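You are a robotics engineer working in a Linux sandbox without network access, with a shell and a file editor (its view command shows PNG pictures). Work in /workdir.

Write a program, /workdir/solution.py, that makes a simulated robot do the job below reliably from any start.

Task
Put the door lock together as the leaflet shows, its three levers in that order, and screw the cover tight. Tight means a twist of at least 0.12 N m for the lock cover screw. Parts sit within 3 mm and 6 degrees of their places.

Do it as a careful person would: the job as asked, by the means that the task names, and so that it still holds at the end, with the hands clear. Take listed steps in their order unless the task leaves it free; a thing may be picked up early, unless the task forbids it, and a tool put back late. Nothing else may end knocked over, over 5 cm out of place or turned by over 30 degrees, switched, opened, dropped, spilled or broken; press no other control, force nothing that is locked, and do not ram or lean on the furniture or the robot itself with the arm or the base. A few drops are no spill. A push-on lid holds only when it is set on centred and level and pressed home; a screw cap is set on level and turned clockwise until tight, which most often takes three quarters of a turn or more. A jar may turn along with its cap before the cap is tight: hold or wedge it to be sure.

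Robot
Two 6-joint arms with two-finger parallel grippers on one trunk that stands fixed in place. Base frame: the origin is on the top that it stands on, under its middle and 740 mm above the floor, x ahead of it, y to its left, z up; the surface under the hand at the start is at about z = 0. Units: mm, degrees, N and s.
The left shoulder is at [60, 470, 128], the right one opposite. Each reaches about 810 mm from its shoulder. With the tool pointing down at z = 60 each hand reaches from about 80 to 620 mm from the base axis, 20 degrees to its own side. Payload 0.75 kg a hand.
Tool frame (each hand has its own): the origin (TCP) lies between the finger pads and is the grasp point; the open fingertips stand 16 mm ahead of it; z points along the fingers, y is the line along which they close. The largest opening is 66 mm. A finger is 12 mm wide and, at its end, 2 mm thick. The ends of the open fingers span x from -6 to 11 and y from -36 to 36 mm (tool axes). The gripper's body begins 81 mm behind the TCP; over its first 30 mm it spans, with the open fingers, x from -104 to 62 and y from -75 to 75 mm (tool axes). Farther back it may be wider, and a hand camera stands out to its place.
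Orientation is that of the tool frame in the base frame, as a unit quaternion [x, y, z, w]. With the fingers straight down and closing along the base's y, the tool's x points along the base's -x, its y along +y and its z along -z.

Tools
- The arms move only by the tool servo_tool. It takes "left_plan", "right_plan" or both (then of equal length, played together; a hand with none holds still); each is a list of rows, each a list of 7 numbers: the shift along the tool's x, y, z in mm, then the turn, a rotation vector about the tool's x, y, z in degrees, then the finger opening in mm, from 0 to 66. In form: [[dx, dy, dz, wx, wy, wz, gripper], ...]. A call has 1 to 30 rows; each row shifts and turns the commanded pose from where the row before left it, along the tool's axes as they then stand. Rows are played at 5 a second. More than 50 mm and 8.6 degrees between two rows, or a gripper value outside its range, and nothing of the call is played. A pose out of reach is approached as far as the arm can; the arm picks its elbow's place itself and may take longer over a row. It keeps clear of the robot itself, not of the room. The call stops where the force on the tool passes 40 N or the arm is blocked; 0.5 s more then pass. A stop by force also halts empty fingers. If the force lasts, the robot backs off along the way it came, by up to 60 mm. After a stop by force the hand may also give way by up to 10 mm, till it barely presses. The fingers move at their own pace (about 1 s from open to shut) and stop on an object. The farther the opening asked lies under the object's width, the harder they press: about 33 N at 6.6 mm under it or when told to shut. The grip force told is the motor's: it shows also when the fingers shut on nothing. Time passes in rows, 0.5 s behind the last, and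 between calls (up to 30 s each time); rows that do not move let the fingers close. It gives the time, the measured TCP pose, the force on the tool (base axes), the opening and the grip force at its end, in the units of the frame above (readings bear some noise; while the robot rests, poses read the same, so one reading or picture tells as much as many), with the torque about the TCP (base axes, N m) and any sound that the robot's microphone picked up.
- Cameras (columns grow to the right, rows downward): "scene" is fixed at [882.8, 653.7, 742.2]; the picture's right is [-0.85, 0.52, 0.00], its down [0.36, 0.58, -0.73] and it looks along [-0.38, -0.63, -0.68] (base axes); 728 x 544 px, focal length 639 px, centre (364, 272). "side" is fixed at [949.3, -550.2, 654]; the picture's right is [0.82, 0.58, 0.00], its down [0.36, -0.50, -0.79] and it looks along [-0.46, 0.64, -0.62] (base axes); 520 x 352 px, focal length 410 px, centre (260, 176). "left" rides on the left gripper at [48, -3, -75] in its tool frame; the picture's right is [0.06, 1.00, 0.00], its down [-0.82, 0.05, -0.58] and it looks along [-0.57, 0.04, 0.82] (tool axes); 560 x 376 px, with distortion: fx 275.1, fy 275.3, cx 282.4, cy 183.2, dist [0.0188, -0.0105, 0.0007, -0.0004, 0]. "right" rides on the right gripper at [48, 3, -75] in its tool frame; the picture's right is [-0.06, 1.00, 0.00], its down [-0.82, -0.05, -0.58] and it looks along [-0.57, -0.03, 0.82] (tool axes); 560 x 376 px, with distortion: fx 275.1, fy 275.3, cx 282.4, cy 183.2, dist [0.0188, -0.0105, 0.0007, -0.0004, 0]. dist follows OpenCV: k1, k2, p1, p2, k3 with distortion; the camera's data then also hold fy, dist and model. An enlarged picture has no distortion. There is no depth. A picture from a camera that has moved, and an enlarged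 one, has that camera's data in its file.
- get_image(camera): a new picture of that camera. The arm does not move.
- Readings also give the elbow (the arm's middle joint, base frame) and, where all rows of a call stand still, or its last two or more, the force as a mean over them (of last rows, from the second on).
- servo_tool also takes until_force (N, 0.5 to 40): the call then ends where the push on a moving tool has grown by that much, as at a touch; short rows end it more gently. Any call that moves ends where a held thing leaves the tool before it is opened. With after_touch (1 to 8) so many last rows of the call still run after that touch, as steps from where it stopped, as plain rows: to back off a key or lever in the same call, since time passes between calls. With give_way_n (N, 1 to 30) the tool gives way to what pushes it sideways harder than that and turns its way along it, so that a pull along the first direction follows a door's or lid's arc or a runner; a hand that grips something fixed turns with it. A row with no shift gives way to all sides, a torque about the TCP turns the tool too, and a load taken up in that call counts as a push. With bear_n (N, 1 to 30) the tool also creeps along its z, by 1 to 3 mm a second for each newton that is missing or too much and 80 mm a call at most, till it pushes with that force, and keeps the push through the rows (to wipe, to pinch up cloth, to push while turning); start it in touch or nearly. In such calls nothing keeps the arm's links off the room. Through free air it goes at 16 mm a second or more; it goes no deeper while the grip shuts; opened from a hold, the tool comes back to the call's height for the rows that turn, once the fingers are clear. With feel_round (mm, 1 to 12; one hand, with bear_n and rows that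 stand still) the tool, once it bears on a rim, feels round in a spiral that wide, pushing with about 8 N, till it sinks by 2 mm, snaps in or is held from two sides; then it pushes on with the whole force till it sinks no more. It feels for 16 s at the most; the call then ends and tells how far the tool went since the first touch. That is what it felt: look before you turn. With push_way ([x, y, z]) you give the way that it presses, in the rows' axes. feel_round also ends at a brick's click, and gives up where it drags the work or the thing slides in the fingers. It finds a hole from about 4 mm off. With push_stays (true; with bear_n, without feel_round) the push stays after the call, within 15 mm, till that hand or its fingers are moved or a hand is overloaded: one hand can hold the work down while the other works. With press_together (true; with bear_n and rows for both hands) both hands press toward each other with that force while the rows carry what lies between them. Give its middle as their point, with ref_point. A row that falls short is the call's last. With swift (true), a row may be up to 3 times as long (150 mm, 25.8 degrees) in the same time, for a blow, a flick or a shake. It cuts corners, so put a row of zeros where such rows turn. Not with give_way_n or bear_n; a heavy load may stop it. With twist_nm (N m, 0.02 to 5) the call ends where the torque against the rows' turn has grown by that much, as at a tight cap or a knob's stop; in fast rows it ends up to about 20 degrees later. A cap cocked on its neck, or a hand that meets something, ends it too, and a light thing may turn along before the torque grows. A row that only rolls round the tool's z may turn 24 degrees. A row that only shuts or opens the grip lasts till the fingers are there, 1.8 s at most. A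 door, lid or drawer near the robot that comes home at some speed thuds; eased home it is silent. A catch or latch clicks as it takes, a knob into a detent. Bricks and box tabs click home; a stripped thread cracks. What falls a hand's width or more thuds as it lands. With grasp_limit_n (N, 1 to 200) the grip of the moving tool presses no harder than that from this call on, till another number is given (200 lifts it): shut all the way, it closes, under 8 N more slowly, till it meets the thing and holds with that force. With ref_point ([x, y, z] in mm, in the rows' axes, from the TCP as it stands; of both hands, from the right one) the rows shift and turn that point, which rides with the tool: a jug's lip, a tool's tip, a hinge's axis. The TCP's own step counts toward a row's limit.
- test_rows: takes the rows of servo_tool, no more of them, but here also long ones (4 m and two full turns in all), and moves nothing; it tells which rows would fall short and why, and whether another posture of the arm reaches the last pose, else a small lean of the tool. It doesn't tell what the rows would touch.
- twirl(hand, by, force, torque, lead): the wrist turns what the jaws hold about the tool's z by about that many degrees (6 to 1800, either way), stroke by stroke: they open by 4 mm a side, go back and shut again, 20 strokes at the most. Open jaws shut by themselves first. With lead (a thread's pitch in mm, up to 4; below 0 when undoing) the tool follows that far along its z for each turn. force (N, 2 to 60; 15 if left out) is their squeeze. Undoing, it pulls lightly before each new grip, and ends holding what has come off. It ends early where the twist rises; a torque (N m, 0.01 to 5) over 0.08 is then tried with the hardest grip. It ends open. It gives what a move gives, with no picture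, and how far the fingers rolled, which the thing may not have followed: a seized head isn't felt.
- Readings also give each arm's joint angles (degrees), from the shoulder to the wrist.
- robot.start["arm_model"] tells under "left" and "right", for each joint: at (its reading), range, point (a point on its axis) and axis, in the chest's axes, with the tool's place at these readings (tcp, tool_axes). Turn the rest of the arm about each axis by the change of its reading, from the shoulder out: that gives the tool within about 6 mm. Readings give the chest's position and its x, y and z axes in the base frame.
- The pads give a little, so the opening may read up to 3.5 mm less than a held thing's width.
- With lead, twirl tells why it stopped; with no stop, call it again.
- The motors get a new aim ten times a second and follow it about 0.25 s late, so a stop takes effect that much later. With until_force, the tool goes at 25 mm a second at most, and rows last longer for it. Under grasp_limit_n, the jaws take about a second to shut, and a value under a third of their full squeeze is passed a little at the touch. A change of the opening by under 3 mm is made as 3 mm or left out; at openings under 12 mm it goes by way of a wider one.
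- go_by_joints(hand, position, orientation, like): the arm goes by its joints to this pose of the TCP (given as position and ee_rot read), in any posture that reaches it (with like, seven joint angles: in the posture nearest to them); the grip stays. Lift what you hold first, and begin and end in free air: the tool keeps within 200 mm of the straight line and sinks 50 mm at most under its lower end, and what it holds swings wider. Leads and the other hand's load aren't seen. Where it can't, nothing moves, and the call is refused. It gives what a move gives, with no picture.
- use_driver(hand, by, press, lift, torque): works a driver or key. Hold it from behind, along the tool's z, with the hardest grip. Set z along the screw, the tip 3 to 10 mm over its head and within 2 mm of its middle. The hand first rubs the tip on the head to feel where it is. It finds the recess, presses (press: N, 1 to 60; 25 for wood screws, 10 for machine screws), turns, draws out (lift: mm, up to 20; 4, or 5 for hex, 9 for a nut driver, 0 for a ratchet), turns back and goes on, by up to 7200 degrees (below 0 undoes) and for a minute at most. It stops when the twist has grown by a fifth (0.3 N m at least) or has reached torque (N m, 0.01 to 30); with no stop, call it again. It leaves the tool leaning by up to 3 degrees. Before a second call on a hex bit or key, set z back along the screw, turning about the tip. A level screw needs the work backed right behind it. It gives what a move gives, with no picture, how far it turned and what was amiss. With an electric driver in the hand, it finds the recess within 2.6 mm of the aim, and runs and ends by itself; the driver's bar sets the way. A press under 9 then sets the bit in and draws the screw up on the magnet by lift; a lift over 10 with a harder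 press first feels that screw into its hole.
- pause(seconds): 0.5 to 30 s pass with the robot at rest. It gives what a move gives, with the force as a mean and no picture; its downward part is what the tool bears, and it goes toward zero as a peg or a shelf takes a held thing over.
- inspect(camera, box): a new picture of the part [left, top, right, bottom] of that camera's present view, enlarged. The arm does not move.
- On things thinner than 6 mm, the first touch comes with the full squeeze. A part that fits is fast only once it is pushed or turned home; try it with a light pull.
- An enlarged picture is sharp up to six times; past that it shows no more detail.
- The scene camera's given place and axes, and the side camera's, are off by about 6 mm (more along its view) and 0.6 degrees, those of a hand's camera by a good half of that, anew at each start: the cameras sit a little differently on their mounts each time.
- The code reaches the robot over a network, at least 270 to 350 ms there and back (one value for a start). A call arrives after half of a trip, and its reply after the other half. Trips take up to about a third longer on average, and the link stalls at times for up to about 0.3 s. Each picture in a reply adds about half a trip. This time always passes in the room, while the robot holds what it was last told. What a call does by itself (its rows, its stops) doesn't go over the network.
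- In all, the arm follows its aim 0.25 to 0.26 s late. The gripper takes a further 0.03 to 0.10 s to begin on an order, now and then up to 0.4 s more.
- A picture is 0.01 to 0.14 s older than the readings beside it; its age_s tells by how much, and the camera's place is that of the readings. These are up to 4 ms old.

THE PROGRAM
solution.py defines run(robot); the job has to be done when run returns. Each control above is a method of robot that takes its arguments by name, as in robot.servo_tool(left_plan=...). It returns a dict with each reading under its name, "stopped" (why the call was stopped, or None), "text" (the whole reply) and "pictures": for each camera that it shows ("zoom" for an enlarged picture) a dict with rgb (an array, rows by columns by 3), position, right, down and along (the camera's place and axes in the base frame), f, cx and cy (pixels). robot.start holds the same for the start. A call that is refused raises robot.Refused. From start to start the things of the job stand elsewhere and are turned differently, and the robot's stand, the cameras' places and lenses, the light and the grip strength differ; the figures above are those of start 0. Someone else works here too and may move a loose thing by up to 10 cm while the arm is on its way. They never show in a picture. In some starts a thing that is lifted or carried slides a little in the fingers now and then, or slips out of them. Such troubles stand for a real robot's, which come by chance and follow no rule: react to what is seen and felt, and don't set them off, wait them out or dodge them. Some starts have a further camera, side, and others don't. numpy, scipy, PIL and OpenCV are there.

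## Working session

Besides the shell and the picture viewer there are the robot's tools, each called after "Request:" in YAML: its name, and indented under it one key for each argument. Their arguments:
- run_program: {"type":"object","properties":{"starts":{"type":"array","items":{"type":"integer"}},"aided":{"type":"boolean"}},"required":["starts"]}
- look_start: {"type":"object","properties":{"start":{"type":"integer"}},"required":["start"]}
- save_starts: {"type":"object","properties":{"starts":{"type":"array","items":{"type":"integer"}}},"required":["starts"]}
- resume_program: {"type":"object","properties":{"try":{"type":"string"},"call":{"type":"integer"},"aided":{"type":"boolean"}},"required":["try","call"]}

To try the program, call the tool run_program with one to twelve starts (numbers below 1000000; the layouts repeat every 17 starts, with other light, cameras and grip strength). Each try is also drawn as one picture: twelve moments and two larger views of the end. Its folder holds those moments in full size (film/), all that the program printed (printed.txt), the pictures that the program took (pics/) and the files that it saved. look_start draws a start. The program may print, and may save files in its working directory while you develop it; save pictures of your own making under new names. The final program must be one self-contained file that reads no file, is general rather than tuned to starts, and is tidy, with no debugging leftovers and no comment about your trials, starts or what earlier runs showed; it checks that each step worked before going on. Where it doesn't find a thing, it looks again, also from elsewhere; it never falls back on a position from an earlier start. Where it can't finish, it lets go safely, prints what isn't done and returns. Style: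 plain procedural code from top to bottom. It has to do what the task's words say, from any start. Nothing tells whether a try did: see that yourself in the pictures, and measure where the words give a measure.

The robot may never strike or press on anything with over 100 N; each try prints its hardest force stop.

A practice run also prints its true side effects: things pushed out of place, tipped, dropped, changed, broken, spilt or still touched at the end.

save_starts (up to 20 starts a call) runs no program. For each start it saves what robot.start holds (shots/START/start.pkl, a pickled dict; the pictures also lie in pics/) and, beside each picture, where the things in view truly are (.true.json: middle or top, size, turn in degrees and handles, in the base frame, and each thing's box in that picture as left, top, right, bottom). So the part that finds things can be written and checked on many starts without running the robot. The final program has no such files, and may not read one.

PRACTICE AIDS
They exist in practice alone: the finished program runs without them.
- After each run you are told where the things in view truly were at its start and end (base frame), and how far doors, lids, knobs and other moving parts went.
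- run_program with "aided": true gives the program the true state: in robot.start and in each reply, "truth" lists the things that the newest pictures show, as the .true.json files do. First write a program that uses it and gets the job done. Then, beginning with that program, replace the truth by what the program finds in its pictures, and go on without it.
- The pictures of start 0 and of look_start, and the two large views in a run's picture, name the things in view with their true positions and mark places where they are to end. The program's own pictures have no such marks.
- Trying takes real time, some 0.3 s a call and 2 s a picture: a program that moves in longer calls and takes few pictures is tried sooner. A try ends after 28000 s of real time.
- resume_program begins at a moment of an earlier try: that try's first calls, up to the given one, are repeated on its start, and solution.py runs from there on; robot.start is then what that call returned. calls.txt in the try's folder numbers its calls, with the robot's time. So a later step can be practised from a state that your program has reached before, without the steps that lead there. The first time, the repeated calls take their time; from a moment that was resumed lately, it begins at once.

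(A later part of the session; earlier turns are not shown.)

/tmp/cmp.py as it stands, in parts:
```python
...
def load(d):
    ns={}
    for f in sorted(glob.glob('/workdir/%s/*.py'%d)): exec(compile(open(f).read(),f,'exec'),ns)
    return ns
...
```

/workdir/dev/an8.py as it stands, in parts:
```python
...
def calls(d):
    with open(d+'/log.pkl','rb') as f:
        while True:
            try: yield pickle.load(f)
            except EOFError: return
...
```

View /tmp/m1.png

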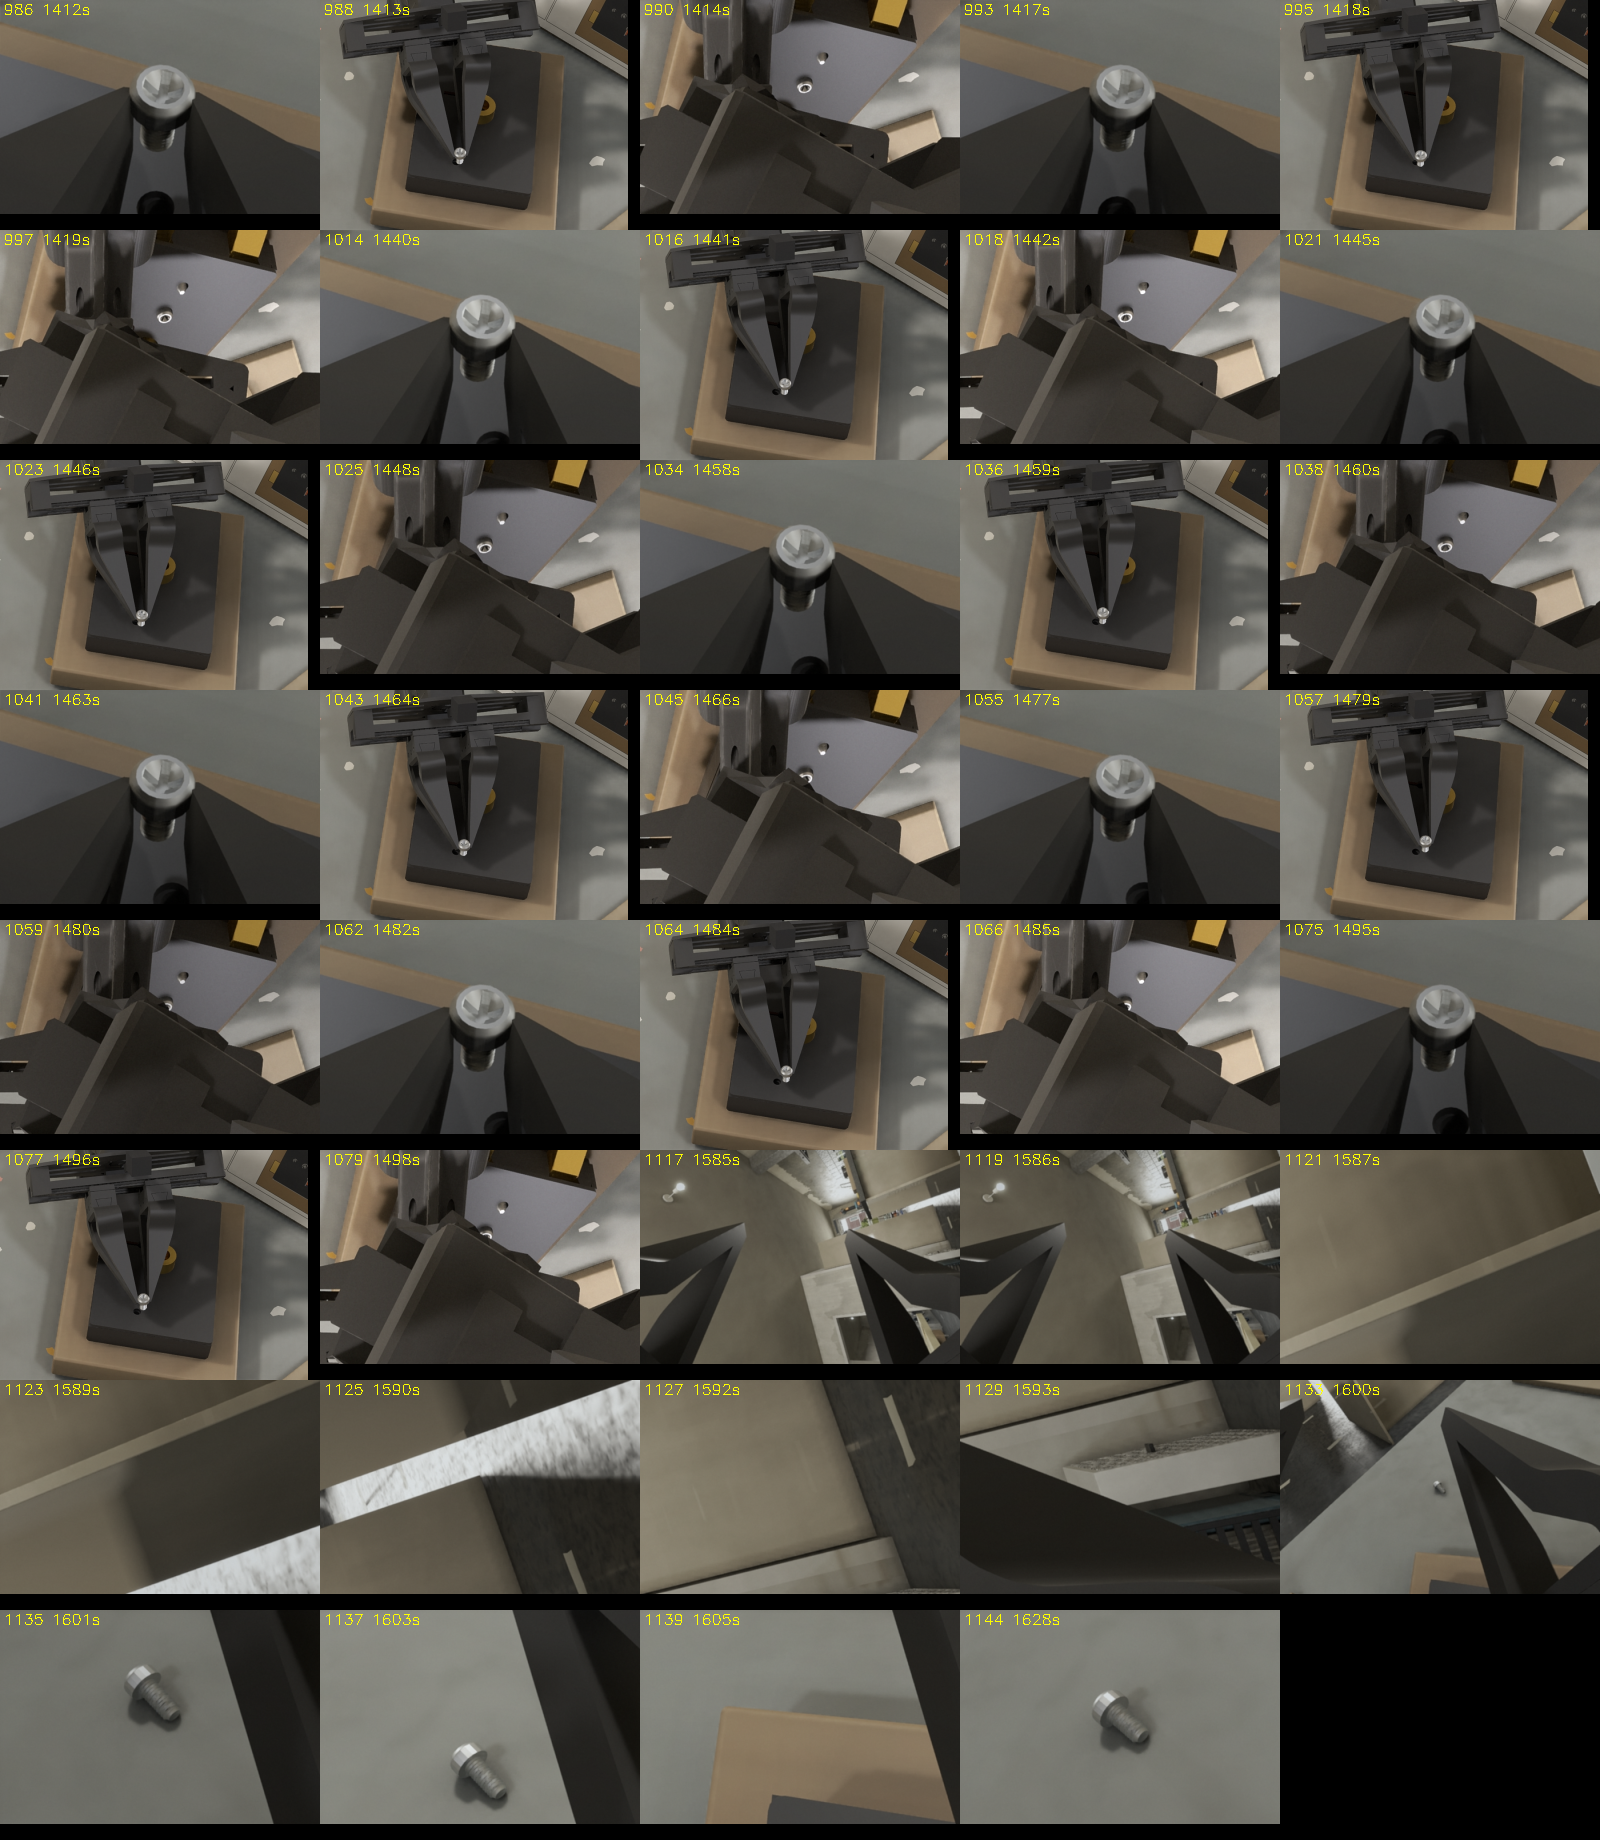

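View /tmp/m2.png

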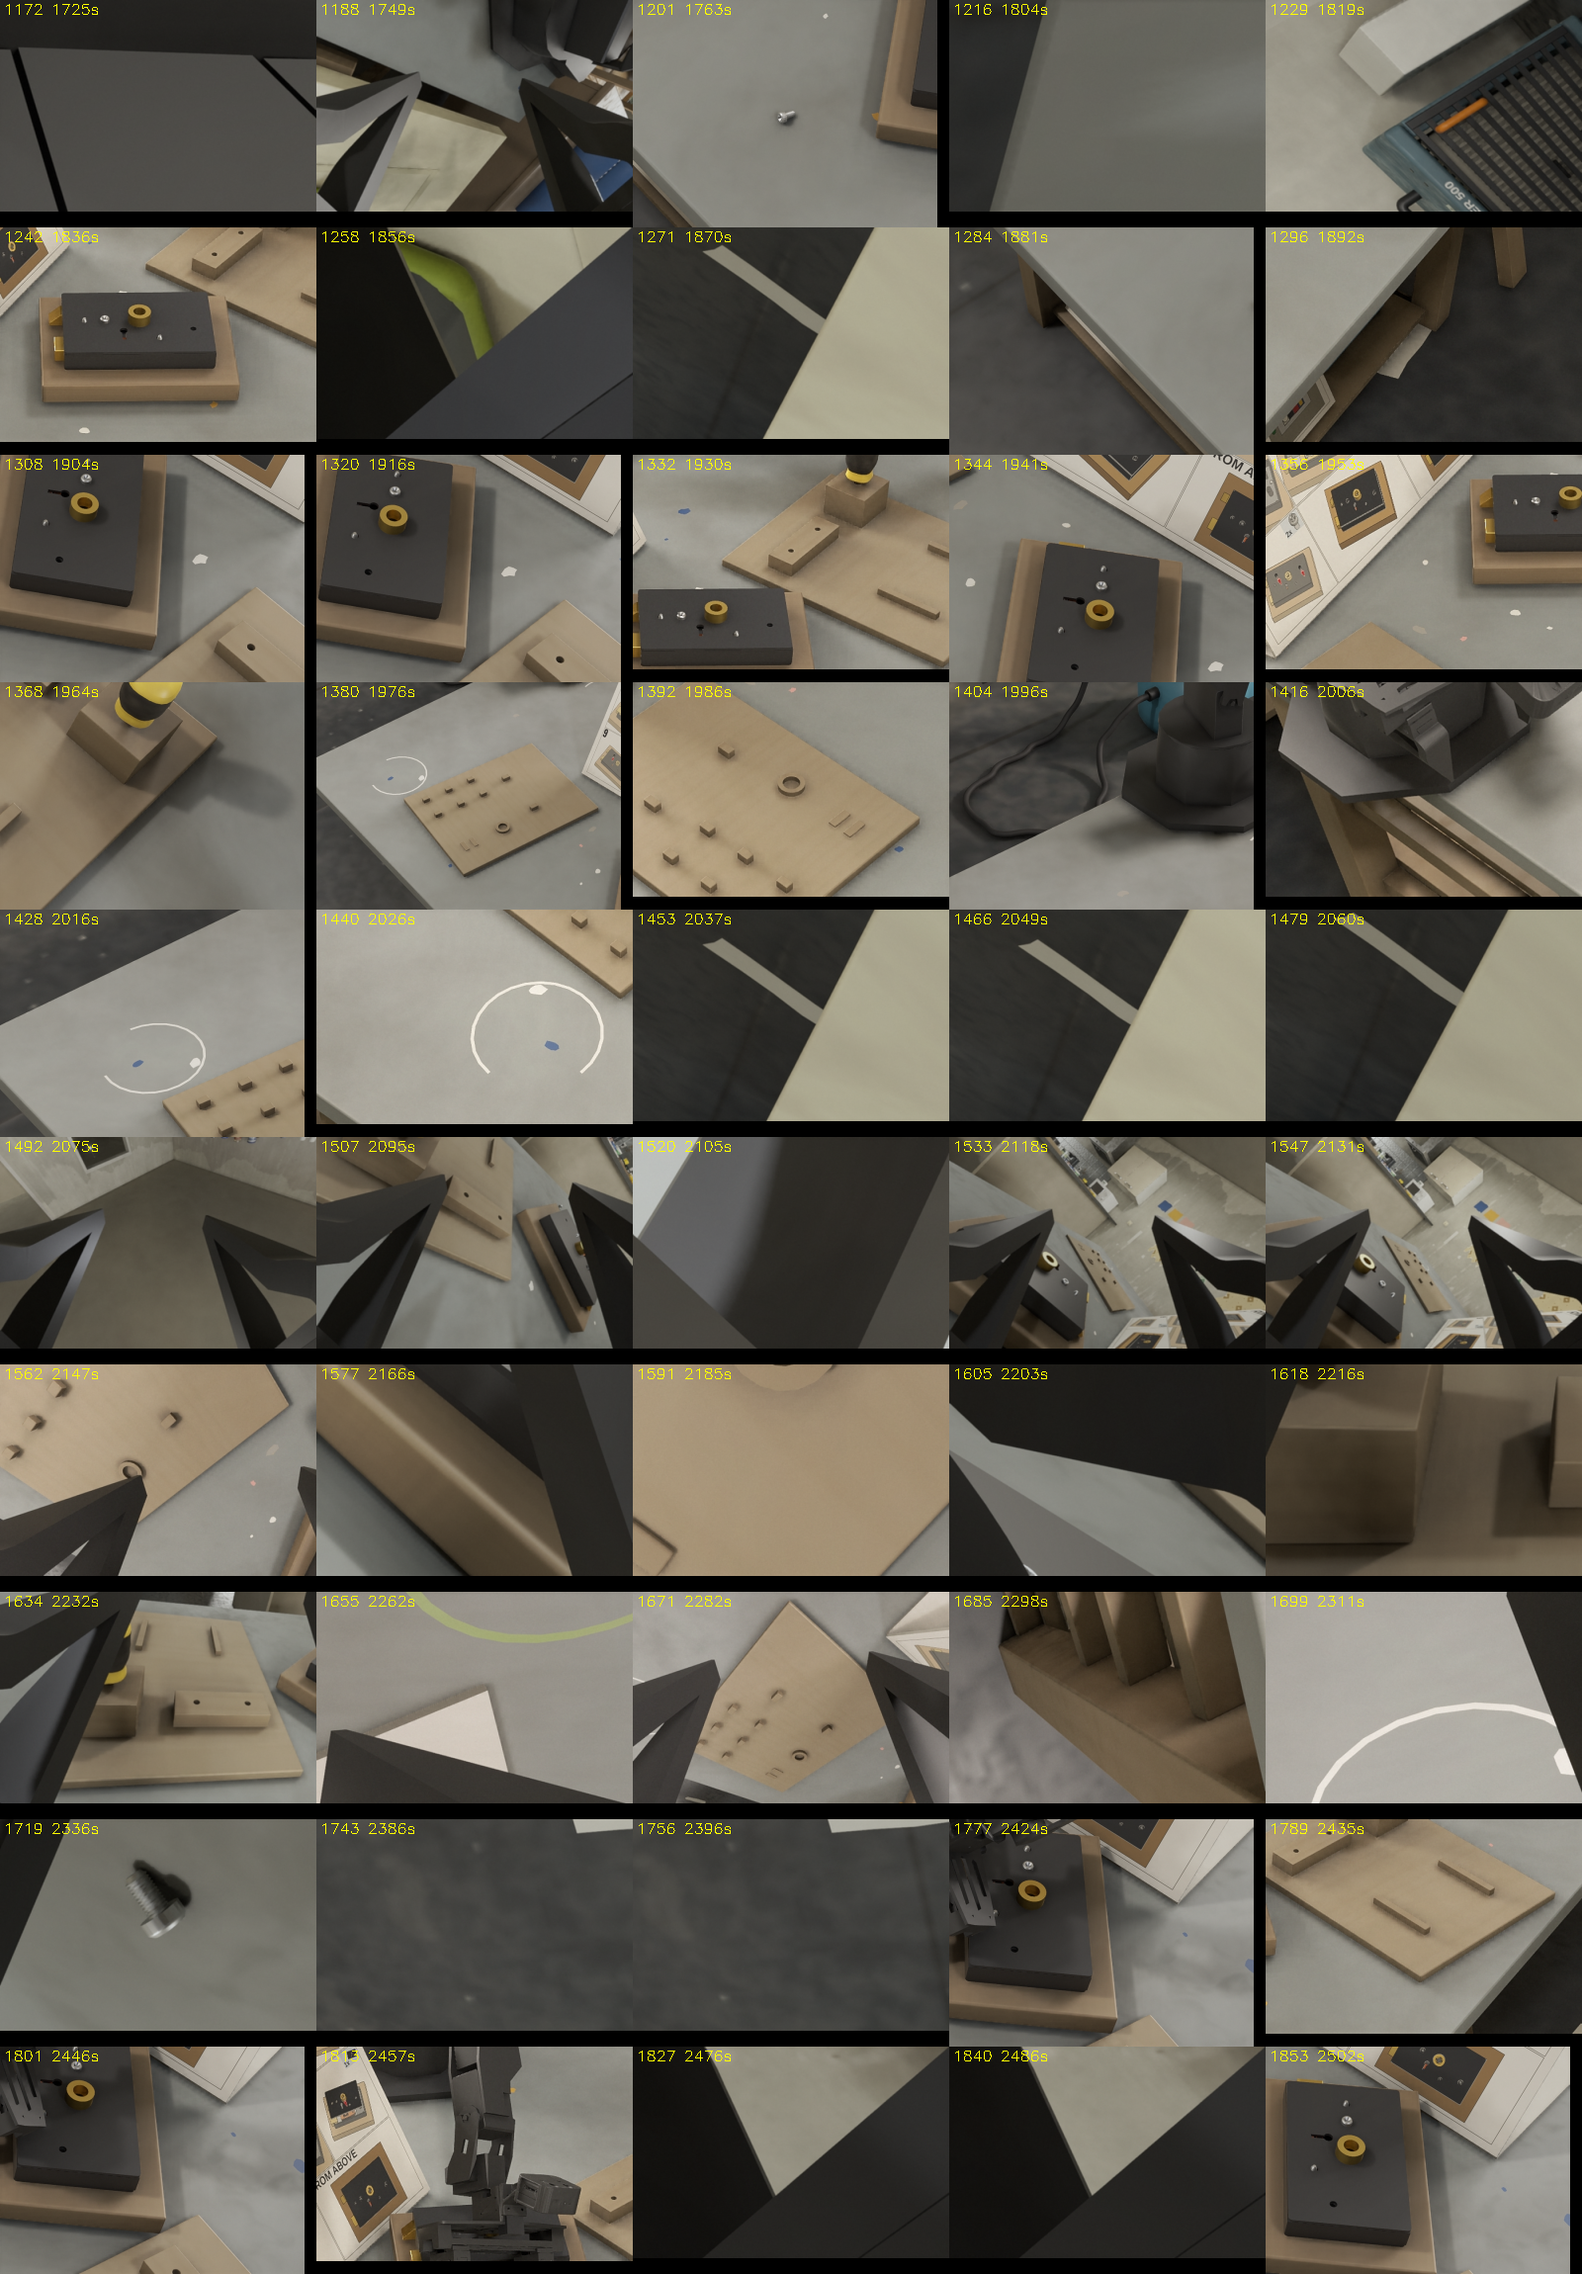

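```bash
cd /workdir; cat src/60_arm.py src/75_paths.py
```

```text
# ---------------------------------------------------------------- moving the arms

FRICTION = np.array([0.17, 0.75, 0.5, 0.16, 0.22, 0.32])
SCATTER = np.array([0.07, 0.15, 0.25, 0.17, 0.17, 0.25])
PASSING = np.array([0.1, 0.12, 0.12, 0.2, 0.2, 0.2])
MOUNTS = {"left": (47.9, -2.78, -75.1, -28.03, -26.46, 83.61), "right": (47.95, 2.76, -75.2, -26.84, -28.51, 90.22)}


def read_tip(reading, hand):
    return frame(Rotation.from_quat(reading[hand + "_ee_rot"]).as_matrix(), reading[hand + "_position"]) @ TIP


def take_reading(reading):
    now["reading"] = reading
    for hand in HANDS:
        q = solve(hand, read_tip(reading, hand))
        if np.isnan(q).any():
            q = np.delete(reading[hand + "_joint angles"], 2) * ((-1, 1, 1, -1, 1, -1) if hand == "left" else 1)
        kept = np.exp(-max(norm(q - joints.get(hand, q)) - 0.2, 0) / 60)
        passing = slots[hand][12:]
        now["cov"][passing] *= kept
        now["cov"][:, passing] *= kept
        now["cov"][passing, passing] += (1 - kept ** 2) * PASSING ** 2
        state[hand] = state[hand] * np.repeat([1, 1, kept], 6)
        joints[hand] = q
    return reading


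def wake(robot):
    """Begin with nothing known but the arms and the cameras."""
    for table in (now, state, slots, carrier, joints):
        table.clear()
    now.update(robot=robot, cov=np.zeros((0, 0)), cast={}, lenses={}, witnesses=set(),
               missed={}, mistaken={}, fumbles={}, hemmed=set(), home=set(), tight=set(), shaken=False)
    chest = shift(*np.round(robot.start["chest position"])) @ rz(round(heading(robot.start["chest axes"][0])))
    for hand, side in zip(HANDS, (1, -1)):
        shoulder[hand] = chest @ shift(60, 470 * side, 0)
        opening[hand], bias[hand] = 66, np.zeros(6)
        believe(hand, np.zeros(18), np.r_[1, 1, 1, 3, 3, 3, np.full(6, 0.6), PASSING])
    take_reading(robot.start)
    for hand in HANDS:
        lose_track(hand)
    for camera, picture in robot.start["pictures"].items():
        view = view_of(picture)
        pose, tone = view["pose"], view["tone"].reshape(-1, 3)
        now["lenses"][camera] = {key: view[key] for key in ("f", "centre", "size")}
        pale = (np.abs(tone[:, 2] - 0.03) < 0.13) & (tone[:, 0] > 4.6)
        now["cast"][camera] = np.median(tone[pale], axis=0) * (0, 1, 1)
        if camera in HANDS:
            mount = inv(TIP) @ nudged(np.eye(4), np.array(MOUNTS[camera]))
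            believe(camera + " camera", mount, (4, 3, 5, 0.35, 0.35, 0.35), on=camera)
        else:
            sight = np.r_[12 * pose[:3, 2], 0, 0, 0]
            believe(camera + " camera", pose, np.outer(sight, sight) + inv(stiffness(6, 0.6)))


def row(A, B, width):
    step = inv(A @ inv(TIP)) @ B @ inv(TIP)
    return np.r_[step[:3, 3], turn_of(step), width].round(6).tolist()


def between(A, B, mm, degrees):
    """Poses in even steps from A, which is left out, to B."""
    step = gap(A, B)
    n = int(max(1, np.ceil(norm(step[:3]) / mm), np.ceil(norm(step[3:]) / degrees)))
    return [nudged(A, step * k / n) for k in range(1, n + 1)]


def lose_track(hand):
    """After a call that chose its own way, the joints are taken to rest in the middle of their dead bands."""
    command[hand], doubt[hand] = joints[hand] + sag(joints[hand]) + bias[hand], np.ones(6)


def send(hand, aims, rest=1, degrees=8.3):
    """Play the rows that take the joints' aims through these values."""
    poses = [links(hand, command[hand])[2]]
    for aim in aims:
        poses += between(poses[-1], links(hand, aim)[2], 44, degrees)
    rows = [row(A, B, opening[hand]) for A, B in zip(poses, poses[1:] + poses[-1:] * rest)]
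    for first in range(0, len(rows), 30):
        reading = take_reading(now["robot"].servo_tool(**{hand + "_plan": rows[first:first + 30]}))
        if reading["stopped"]:
            lose_track(hand)
            raise Trouble("the %s arm was stopped: %s" % (hand, reading["stopped"]))
    command[hand] = aims[-1] if len(aims) else command[hand]
    return reading


def lead_of(hand):
    """How far each joint's aim lies ahead of the joint, gravity apart."""
    return command[hand] - joints[hand] - sag(joints[hand]) - bias[hand]


def play(hand, path, width=None, rest=1, free=True):
    """Lead the joint readings along the path, making up for sag and for the friction of joints that turn round."""
    opening[hand] = opening[hand] if width is None else width
    start = anchor = joints[hand]
    lead, aims = lead_of(hand).clip(-FRICTION, FRICTION), []
    for q in path:
        going = np.abs(q - anchor) > 0.03
        lead = np.where(going, np.sign(q - anchor) * FRICTION, lead)
        anchor = np.where(going, q, anchor)
        aims.append(q + sag(q) + bias[hand] + lead)
    reading = send(hand, aims, rest)
    if free and aims:
        doubt[hand] = doubt[hand] + (0.3 * SCATTER) ** 2 + (0.01 * norm(anchor - start)) ** 2
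        gain = np.where(anchor != start, doubt[hand] / (doubt[hand] + SCATTER ** 2), 0)
        bias[hand], doubt[hand] = bias[hand] + gain * (lead_of(hand) - lead), doubt[hand] * (1 - gain)
    return reading


def glide(hand, T, mm=25, **options):
    """Go straight to T, this many mm a row."""
    return play(hand, [readings_for(hand, pose) for pose in between(tip(hand), T, mm, max(mm / 4, 3))], **options)


def joint_path(hand, start, end):
    for n in itertools.count(max(1, int(np.abs(end - start).max() / 8))):
        path = np.linspace(start, end, n + 1)
        poses = [links(hand, q)[2] for q in path]
        if all(near(A, B, 34, 7.6) for A, B in zip(poses, poses[1:])):
            return list(path[1:])


def settle(hand, T, across, height, degrees=1.0, tries=8, free=True):
    """The joints stick and slip: go for T until the fingertips are there within these bounds, or bear on something."""
    unloaded = bias[hand]
    for left in range(tries, -1, -1):
        off = gap(tip(hand), T)
        ease = 1 if left > tries / 2 else 1.5
        if norm(off[:2]) < across * ease and abs(off[2]) < height * ease and norm(off[3:]) < degrees * ease:
            return True
        bearing = now["reading"][hand + "_contact_force"][2] > np.interp(off[2], (-1.5, 0), (13, 20))
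        if left < tries and off[2] < 0 and bearing:
            bias[hand] = unloaded
            relax(hand)
            break
        if left:
            glide(hand, T, 10, free=free)
    return False


def relax(hand):
    """Stop pressing: aim each joint at where it is."""
    send(hand, [joints[hand] + sag(joints[hand]) + bias[hand]])


def set_fingers(hand, width, rest=2):
    return play(hand, [], width, rest)[hand + "_gripper_width"]
# ---------------------------------------------------------------- keeping clear


def load_of(hand):
    return next((name for name in things() if carrier[name] == hand), None)


def surroundings(*left_out):
    """The placed models of everything that does not ride on a hand."""
    return [(MODELS[name], place(name), radius_of(name)) for name in things()
            if name not in left_out and carrier[name] not in HANDS]


def other_hand(hand):
    return HANDS[hand == "left"]


def partner(hand):
    """The other hand as an obstacle."""
    return [(gripper(66), tip(other_hand(hand)), 220)]


def room(model, T, scene, far=30.0):
    """The gap between a placed model and the bench or anything in the scene."""
    corners = apply(T, model["corners"])
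    low, high = corners.min(0), corners.max(0)
    far = min(far, low[2])
    for other, pose, radius in scene:
        if (pose[:3, 3] + radius + max(far, 0) > low).all() and (pose[:3, 3] - radius - max(far, 0) < high).all():
            far = apart(model, T, other, pose, far)
    return far


def arm_room(hand, wrists):
    """By the place of the wrist, the gap between the arm's links and the leaflet, the one thing that tall."""
    if "leaflet" not in state:
        return np.full(wrists.shape[:-1], 100.0)
    start, upper = shoulder[hand][:3, 3], norm(UPPER)
    way, span = unit(wrists - start), norm(wrists - start, axis=-1, keepdims=True).clip(60, 590)
    along = (upper ** 2 + span ** 2 - FORE ** 2) / (2 * span)
    elbows = start + along * way + np.sqrt(upper ** 2 - along ** 2) * unit(UP - way * way[..., 2:])
    points = np.concatenate([np.linspace(start, elbows, 12)[4:], np.linspace(elbows, start + span * way, 8)[1:]])
    local = apply(inv(place("leaflet") @ PAGE), points)
    return norm((np.abs(local) * (1, 0, 0) + local * (0, 1, 1) - (210, 304, 0)).clip(0), axis=-1).min(0) - 40


def brushing(hand, wrists):
    """The cost of an arm that comes close to the leaflet."""
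    return ((12 - arm_room(hand, wrists)).clip(0) / 10) ** 2


def strain(hand, T):
    """0 for a pose that the arm holds with ease, rising to 1 at the limits of its reach and joints."""
    q = solve(hand, T) - state[hand][:6]
    margin = np.minimum(q - LIMITS[0], LIMITS[1] - q).min(-1)
    strains = [0 * margin, (58 - q[..., 2]) / 32, 1 - margin / 12, (32 - q[..., 4]) / 18]
    return np.nan_to_num(np.max(strains, axis=0), nan=9)


def raised(q, degrees):
    return q + np.array([0, -1, 0.2, 0, 0.8, 0]) * degrees


def ways_to(hand, T):
    """The knots of ever higher ways to T, in joint readings."""
    start, goal = joints[hand], readings_for(hand, T)
    yield [start, goal]
    for lift in (4, 8, 14, 22, 32):
        yield [start, raised(start, lift), raised(goal, lift), goal]
    with contextlib.suppress(Trouble):
        up, down = (readings_for(hand, shift(0, 0, 70) @ pose) for pose in (tip(hand), T))
        for lift in (0, 14, 32):
            yield [start, up, raised(up, lift), raised(down, lift), down, goal]


def travel(hand, T, width=None):
    """Go to T by the joints, as high above the things as it takes."""
    scene, load = surroundings() + partner(hand), load_of(hand)
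    model = gripper(round(max(width or opening[hand], width_of(hand))))

    def free(q):
        pose = links(hand, q + joint_errors(hand, q))[2]
        least = room(model, pose, scene)
        return np.r_[room(MODELS[load], pose @ state[load], scene, least) if load else least,
                     arm_room(hand, wrist_of(pose)) / 2]

    needed, choices = np.min([free(joints[hand]) - 1, free(readings_for(hand, T)) - 1, (20, 6)], axis=0), []
    for knots in ways_to(hand, T):
        path = [q for a, b in zip(knots, knots[1:]) for q in joint_path(hand, a, b)]
        choices.append(((needed - np.min([free(q) for q in path], axis=0)).clip(0).sum(), path))
        if choices[-1][0] == 0:
            break
    play(hand, min(choices, key=lambda item: item[0])[1], width)


def park(hand):
    now["witnesses"].discard(hand)
    T = shift(330, 560 * np.sign(shoulder[hand][1, 3]), 200) @ DOWN
    if not near(tip(hand), T, 30, 15):
        travel(hand, T)


def make_way_for(hand):
    park(other_hand(hand))


def nearer_hand(point):
    return min(HANDS, key=lambda hand: norm(point[:2] - shoulder[hand][:2, 3]))


def facing_pose(hand, point, lean, roll, veer=0.0):
    """The hand at the point, leaning outward from its shoulder and rolled about its own axis."""
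    return shift(*point) @ rz(heading(point - shoulder[hand][:3, 3]) + veer) @ ry(-lean) @ rz(roll) @ DOWN


def lookout(hand, point, distance, lean=0):
    """A free pose, at about that distance and lean, from which the hand's camera sees the point between the fingers."""
    mount, poses, costs = state[hand + " camera"], [], []
    for farther, leant, (roll, veer) in itertools.product((0, 30, 70, 120), range(0, 50, 8),
                                                          ((0, 0), (-40, 0), (40, 0), (180, 0), (0, -25), (0, 25))):
        sight = apply(shift(*mount[:3, 3]) @ ry(-20), (0, 0, distance + farther))
        poses.append(facing_pose(hand, point, leant, roll, veer) @ shift(*-sight))
        costs.append(abs(leant - lean) / 30 + farther / 40 + (abs(roll) + abs(veer)) / 60)
    poses, scene, marks = np.array(poses), surroundings(), point + np.vstack([dots((-8, 8), (-8, 8), 0), (0, 0, 15)])
    hard, eyes = strain(hand, poses), np.repeat((poses @ mount)[:, :3, 3], len(marks), axis=0)
    screens = [(silhouette(20, False), tip(other_hand(hand)))]
    screens += [(model, T) for model, T, radius in scene
                if radius > 70 and depth_in(model["solids"], apply(inv(T), point)) < 0]
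    covered = [hidden(model, apply(inv(T), np.tile(marks, (len(poses), 1))), apply(inv(T), eyes), 2)
               for model, T in screens]
    costs = costs + hard + brushing(hand, wrist_of(poses)) + 3 * np.any(covered, axis=0).reshape(len(poses), -1).mean(1)
    order = np.argsort(costs)
    for pose in poses[order][hard[order] < 0.8]:
        if room(gripper(66), pose, scene) >= 24 and room(gripper(66), pose, partner(hand), 60) >= 60:
            return pose
    raise Trouble("the %s hand finds no place to look from" % hand)


def call_witness(hand, point):
    """Have the other hand's camera watch from the side what this hand does at the point."""
    other = other_hand(hand)
    try:
        T = lookout(other, point, 320, 40)
    except Trouble:
        return park(other)
    if not near(tip(other), T, 25, 10):
        travel(other, T, 66)
    now["witnesses"].add(other)
```

```bash
cd /workdir; cat > dev/upose.py <<'E'
"""Hand poses of an unaided run from its pictures' files: RUN t0 t1"""
import sys,json,glob,os,numpy as np
run,t0,t1=sys.argv[1],float(sys.argv[2]),float(sys.argv[3])
L=[l.split() for l in open(f'/workdir/runs/{run}/calls.txt')]
T=[(float(l[1]),int(l[0])) for l in L if 'inspect' in l]
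last=None
for (t,n),f in zip(T,sorted(glob.glob(f'/workdir/runs/{run}/pics/*_zoom.png'),key=lambda f:int(os.path.basename(f).split('_')[0]))):
    if not t0<=t<=t1: continue
    j=json.load(open(f[:-3]+'json'))
    if j['position'][0]>800: continue
    p=np.round(j['position'])
    if last is not None and (p==last).all(): continue
    last=p
    print(n,t,p,np.round(j['along'],2),np.round(j['right'],2))
E
python dev/upose.py 042_start820111 1300 2520 | head -90; awk '$2>1495 && $2<1760' runs/042_start820111/calls.txt | awk '{printf "%s:%s:%s ", $1,$2,substr($4,1,3)}'; cat runs/042_start820111/pics/500_zoom.json
```

```text
892 1302.5 [362. 346. 115.] [ 0.85  0.29 -0.44] [-0.25  0.96  0.15]
894 1304.6 [360. 349.  89.] [ 0.86  0.28 -0.44] [-0.24  0.96  0.14]
900 1313.4 [361. 353. 109.] [ 0.87  0.28 -0.41] [-0.25  0.96  0.12]
903 1325.5 [441. 135. 176.] [ 0.18  0.18 -0.97] [ 0.87 -0.49  0.07]
904 1326.3 [441. 134. 176.] [ 0.18  0.18 -0.97] [ 0.87 -0.49  0.07]
907 1328.1 [306. -88. 230.] [ 0.53  0.81 -0.25] [-0.83  0.55  0.03]
908 1328.7 [441. 134. 176.] [ 0.18  0.18 -0.97] [ 0.87 -0.49  0.07]
910 1331.1 [442. 135. 160.] [ 0.14  0.16 -0.98] [ 0.86 -0.5   0.04]
914 1333.7 [306. -88. 230.] [ 0.53  0.81 -0.25] [-0.83  0.55  0.03]
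915 1334.3 [442. 135. 160.] [ 0.14  0.17 -0.98] [ 0.86 -0.5   0.04]
932 1355.7 [444. 138. 152.] [ 0.13  0.16 -0.98] [ 0.87 -0.5   0.03]
936 1358.3 [307. -87. 229.] [ 0.53  0.81 -0.24] [-0.83  0.55  0.03]
937 1358.9 [444. 137. 151.] [ 0.13  0.16 -0.98] [ 0.86 -0.5   0.03]
939 1361.9 [444. 118. 148.] [ 0.13  0.39 -0.91] [ 0.86 -0.51 -0.1 ]
943 1364.5 [307. -87. 229.] [ 0.53  0.81 -0.24] [-0.83  0.55  0.03]
944 1365.0 [444. 117. 148.] [ 0.13  0.39 -0.91] [ 0.86 -0.51 -0.1 ]
960 1385.4 [432. 120. 150.] [ 0.27  0.34 -0.9 ] [ 0.84 -0.53  0.05]
964 1388.1 [307. -87. 228.] [ 0.53  0.81 -0.25] [-0.83  0.55  0.03]
965 1388.7 [431. 120. 150.] [ 0.27  0.34 -0.9 ] [ 0.84 -0.54  0.05]
967 1390.9 [433. 121. 150.] [ 0.28  0.34 -0.9 ] [ 0.84 -0.55  0.05]
971 1393.2 [307. -87. 228.] [ 0.53  0.81 -0.25] [-0.83  0.55  0.03]
972 1393.8 [433. 121. 150.] [ 0.28  0.34 -0.9 ] [ 0.84 -0.55  0.05]
986 1411.5 [433. 122. 151.] [ 0.28  0.35 -0.89] [ 0.84 -0.54  0.05]
990 1414.1 [307. -87. 228.] [ 0.53  0.81 -0.25] [-0.83  0.55  0.03]
991 1414.8 [433. 122. 151.] [ 0.28  0.35 -0.89] [ 0.84 -0.54  0.05]
993 1416.9 [434. 123. 150.] [ 0.27  0.35 -0.9 ] [ 0.84 -0.54  0.04]
997 1419.3 [307. -87. 228.] [ 0.53  0.81 -0.25] [-0.83  0.55  0.03]
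998 1420.0 [434. 123. 150.] [ 0.27  0.35 -0.9 ] [ 0.84 -0.54  0.05]
1014 1439.7 [430. 125. 151.] [ 0.3   0.34 -0.89] [ 0.84 -0.55  0.07]
1018 1442.4 [307. -87. 228.] [ 0.53  0.81 -0.25] [-0.83  0.55  0.03]
1019 1443.0 [430. 125. 151.] [ 0.3   0.34 -0.89] [ 0.84 -0.55  0.07]
1021 1445.1 [431. 125. 150.] [ 0.3   0.33 -0.89] [ 0.83 -0.56  0.07]
1025 1447.7 [307. -87. 228.] [ 0.53  0.81 -0.25] [-0.83  0.55  0.03]
1026 1448.3 [431. 125. 150.] [ 0.3   0.33 -0.89] [ 0.83 -0.56  0.07]
1034 1458.1 [431. 123. 151.] [ 0.29  0.35 -0.89] [ 0.83 -0.56  0.05]
1038 1460.5 [307. -87. 228.] [ 0.53  0.81 -0.25] [-0.83  0.55  0.03]
1039 1461.1 [430. 123. 151.] [ 0.29  0.35 -0.89] [ 0.83 -0.56  0.05]
1041 1463.2 [428. 127. 150.] [ 0.31  0.32 -0.9 ] [ 0.83 -0.56  0.08]
1045 1465.7 [307. -87. 228.] [ 0.53  0.81 -0.25] [-0.83  0.55  0.03]
1046 1466.3 [428. 127. 150.] [ 0.31  0.32 -0.9 ] [ 0.83 -0.56  0.08]
1055 1477.3 [428. 123. 151.] [ 0.29  0.35 -0.89] [ 0.83 -0.56  0.05]
1059 1479.8 [307. -87. 228.] [ 0.53  0.81 -0.25] [-0.83  0.55  0.03]
1060 1480.4 [428. 123. 151.] [ 0.29  0.35 -0.89] [ 0.83 -0.56  0.05]
1066 1485.0 [307. -87. 228.] [ 0.53  0.81 -0.25] [-0.83  0.55  0.03]
1067 1485.6 [428. 123. 151.] [ 0.29  0.35 -0.89] [ 0.82 -0.56  0.05]
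1075 1495.3 [429. 120. 152.] [ 0.29  0.36 -0.89] [ 0.82 -0.56  0.04]
1079 1497.9 [307. -87. 228.] [ 0.53  0.81 -0.25] [-0.83  0.55  0.03]
1080 1498.5 [429. 120. 152.] [ 0.29  0.36 -0.89] [ 0.83 -0.56  0.05]
1117 1585.0 [356. 101. 137.] [ 0.89 -0.13  0.44] [ 0.46  0.22 -0.86]
1119 1586.2 [356. 102. 137.] [ 0.89 -0.13  0.44] [ 0.46  0.22 -0.86]
1132 1599.3 [431. 144. 193.] [ 0.78 -0.26 -0.56] [-0.55 -0.71 -0.44]
1136 1602.1 [432. 144. 193.] [ 0.78 -0.26 -0.56] [-0.55 -0.71 -0.44]
1139 1604.7 [432. 144. 194.] [ 0.78 -0.26 -0.56] [-0.55 -0.71 -0.44]
1144 1628.2 [422. 125. 168.] [ 0.71 -0.19 -0.68] [-0.63 -0.59 -0.5 ]
1172 1725.1 [601. 731. 529.] [0.75 0.66 0.12] [ 0.66 -0.7  -0.26]
1175 1732.7 [280. 743. 336.] [-0.66  0.51  0.55] [-0.25 -0.84  0.47]
1185 1739.4 [279. 743. 336.] [-0.66  0.5   0.55] [-0.25 -0.84  0.47]
1188 1749.0 [268. 598. 241.] [-0.67  0.27 -0.7 ] [-0.68 -0.59  0.43]
1191 1751.2 [267. 598. 241.] [-0.67  0.27 -0.7 ] [-0.68 -0.59  0.43]
1203 1769.8 [560. 489. 253.] [ 0.2  -0.45 -0.87] [-0.86  0.33 -0.38]
1205 1793.0 [608. 490. 170.] [ 0.73  0.04 -0.68] [-0.66  0.3  -0.69]
1207 1797.8 [646. 502. 127.] [ 0.66  0.57 -0.49] [-0.66  0.12 -0.74]
1210 1799.9 [646. 501. 127.] [ 0.66  0.57 -0.49] [-0.66  0.12 -0.74]
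1212 1801.5 [646. 501. 128.] [ 0.66  0.57 -0.49] [-0.66  0.12 -0.74]
1219 1811.6 [583. 545. 197.] [ 0.64  0.68 -0.37] [-0.74  0.4  -0.55]
1220 1812.1 [583. 545. 198.] [ 0.64  0.68 -0.37] [-0.74  0.4  -0.55]
1223 1814.4 [582. 545. 198.] [ 0.64  0.68 -0.37] [-0.74  0.4  -0.55]
1228 1818.1 [582. 545. 199.] [ 0.64  0.68 -0.37] [-0.74  0.4  -0.55]
1254 1847.8 [605. 720. 335.] [0.79 0.14 0.6 ] [-0.37  0.89  0.28]
1257 1856.0 [582. 724. 294.] [-0.24  0.89 -0.38] [-0.41 -0.45 -0.8 ]
1259 1857.2 [582. 724. 295.] [-0.24  0.89 -0.38] [-0.41 -0.45 -0.8 ]
1269 1868.6 [523. 720. 259.] [ 0.63  0.7  -0.34] [-0.77  0.6  -0.19]
1273 1871.7 [523. 721. 259.] [ 0.63  0.7  -0.34] [-0.77  0.6  -0.19]
1445 2031.8 [521. 721. 255.] [ 0.63  0.7  -0.34] [-0.77  0.61 -0.18]
1461 2046.1 [521. 721. 251.] [ 0.63  0.7  -0.34] [-0.77  0.61 -0.18]
1465 2048.7 [520. 721. 251.] [ 0.63  0.7  -0.34] [-0.77  0.61 -0.18]
1472 2054.1 [520. 721. 252.] [ 0.63  0.7  -0.34] [-0.77  0.61 -0.18]
1475 2057.9 [516. 717. 244.] [ 0.63  0.7  -0.33] [-0.77  0.61 -0.2 ]
1482 2062.5 [515. 717. 244.] [ 0.63  0.7  -0.33] [-0.77  0.61 -0.2 ]
1484 2064.3 [515. 717. 245.] [ 0.63  0.7  -0.33] [-0.77  0.61 -0.2 ]
1491 2074.3 [413. 543. 218.] [0.56 0.32 0.76] [-0.6   0.79  0.11]
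1493 2075.4 [413. 543. 217.] [0.56 0.32 0.76] [-0.6   0.79  0.11]
1498 2079.1 [413. 542. 217.] [0.57 0.32 0.76] [-0.6   0.79  0.11]
1499 2079.8 [412. 542. 217.] [0.57 0.32 0.76] [-0.6   0.79  0.12]
1503 2082.9 [413. 542. 216.] [0.57 0.32 0.76] [-0.6   0.79  0.12]
1507 2094.7 [259. 432. 152.] [ 0.59 -0.64 -0.5 ] [-0.04 -0.64  0.77]
1508 2095.2 [259. 431. 152.] [ 0.59 -0.64 -0.49] [-0.04 -0.64  0.77]
1510 2096.6 [259. 431. 153.] [ 0.59 -0.64 -0.49] [-0.04 -0.64  0.77]
1514 2099.3 [260. 431. 153.] [ 0.59 -0.64 -0.49] [-0.04 -0.64  0.77]
1519 2104.5 [176. 325. 207.] [ 0.58 -0.67 -0.46] [-0.46 -0.74  0.5 ]
1075:1495.3:ins 1076:1496.0:ins 1077:1496.5:ins 1078:1497.1:ins 1079:1497.9:ins 1080:1498.5:ins 1081:1500.5:ser 1082:1504.4:ser 1083:1505.5:ser 1084:1506.6:ser 1085:1513.4:ser 1086:1520.3:ser 1087:1526.0:ser 1088:1528.7:ser 1089:1529.9:ser 1090:1531.0:ser 1091:1536.1:ser 1092:1537.1:ser 1093:1538.9:ser 1094:1541.8:ser 1095:1544.8:ser 1096:1545.8:ser 1097:1548.7:ser 1098:1550.2:ser 1099:1551.6:ser 1100:1553.9:ser 1101:1555.3:ser 1102:1556.4:ser 1103:1558.1:ser 1104:1561.2:ser 1105:1562.6:ser 1106:1564.8:ser 1107:1566.1:ser 1108:1567.4:ser 1109:1569.3:ser 1110:1570.4:ser 1111:1571.9:ser 1112:1573.2:ser 1113:1575.6:ser 1114:1581.2:ser 1115:1583.4:ser 1116:1584.6:ser 1117:1585.0:ins 1118:1585.6:ins 1119:1586.2:ins 1120:1586.7:ins 1121:1587.4:ins 1122:1588.1:ins 1123:1588.8:ins 1124:1589.5:ins 1125:1590.3:ins 1126:1591.0:ins 1127:1591.7:ins 1128:1592.5:ins 1129:1593.1:ins 1130:1595.9:ser 1131:1599.0:ser 1132:1599.3:ins 1133:1599.9:ins 1134:1600.5:ins 1135:1601.3:ins 1136:1602.1:ins 1137:1603.0:ins 1138:1603.8:ins 1139:1604.7:ins 1140:1608.2:ser 1141:1608.6:ins 1142:1626.7:ser 1143:1627.8:ser 1144:1628.2:ins 1145:1630.1:ser 1146:1635.4:ser 1147:1636.5:ser 1148:1643.4:ser 1149:1648.8:ser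 1150:1655.7:ser 1151:1662.5:ser 1152:1663.8:ser 1153:1670.9:ser 1154:1677.9:ser 1155:1682.9:ser 1156:1689.9:ser 1157:1696.8:ser 1158:1701.4:ser 1159:1703.5:ser 1160:1704.7:ser 1161:1705.8:ser 1162:1707.1:ser 1163:1708.2:ser 1164:1709.5:ser 1165:1713.3:ser 1166:1714.8:ser 1167:1716.8:ser 1168:1719.8:ser 1169:1721.5:ser 1170:1723.6:ser 1171:1724.6:ser 1172:1725.1:ins 1173:1731.2:ser 1174:1732.3:ser 1175:1732.7:ins 1176:1733.2:ins 1177:1733.9:ins 1178:1734.6:ins 1179:1735.3:ins 1180:1736.0:ins 1181:1736.7:ins 1182:1737.4:ins 1183:1738.1:ins 1184:1738.7:ins 1185:1739.4:ins 1186:1747.6:ser 1187:1748.7:ser 1188:1749.0:ins 1189:1749.6:ins 1190:1750.3:ins 1191:1751.2:ins 1192:1751.9:ins 1193:1752.7:ins 1194:1753.4:ins 1195:1754.1:ins 1196:1754.8:ins 1197:1755.5:ins 1198:1756.3:ins {"position": [992.7, 528.3, 875.3], "right": [-0.7628, 0.6466, 0.0], "down": [0.4872, 0.5748, -0.6575], "along": [-0.4251, -0.5015, -0.7535], "f": 2403.0, "cx": 76.0, "cy": 192.0, "age_s": 0.034}Exception ignored on flushing sys.stdout:
BrokenPipeError: [Errno 32] Broken pipe
```

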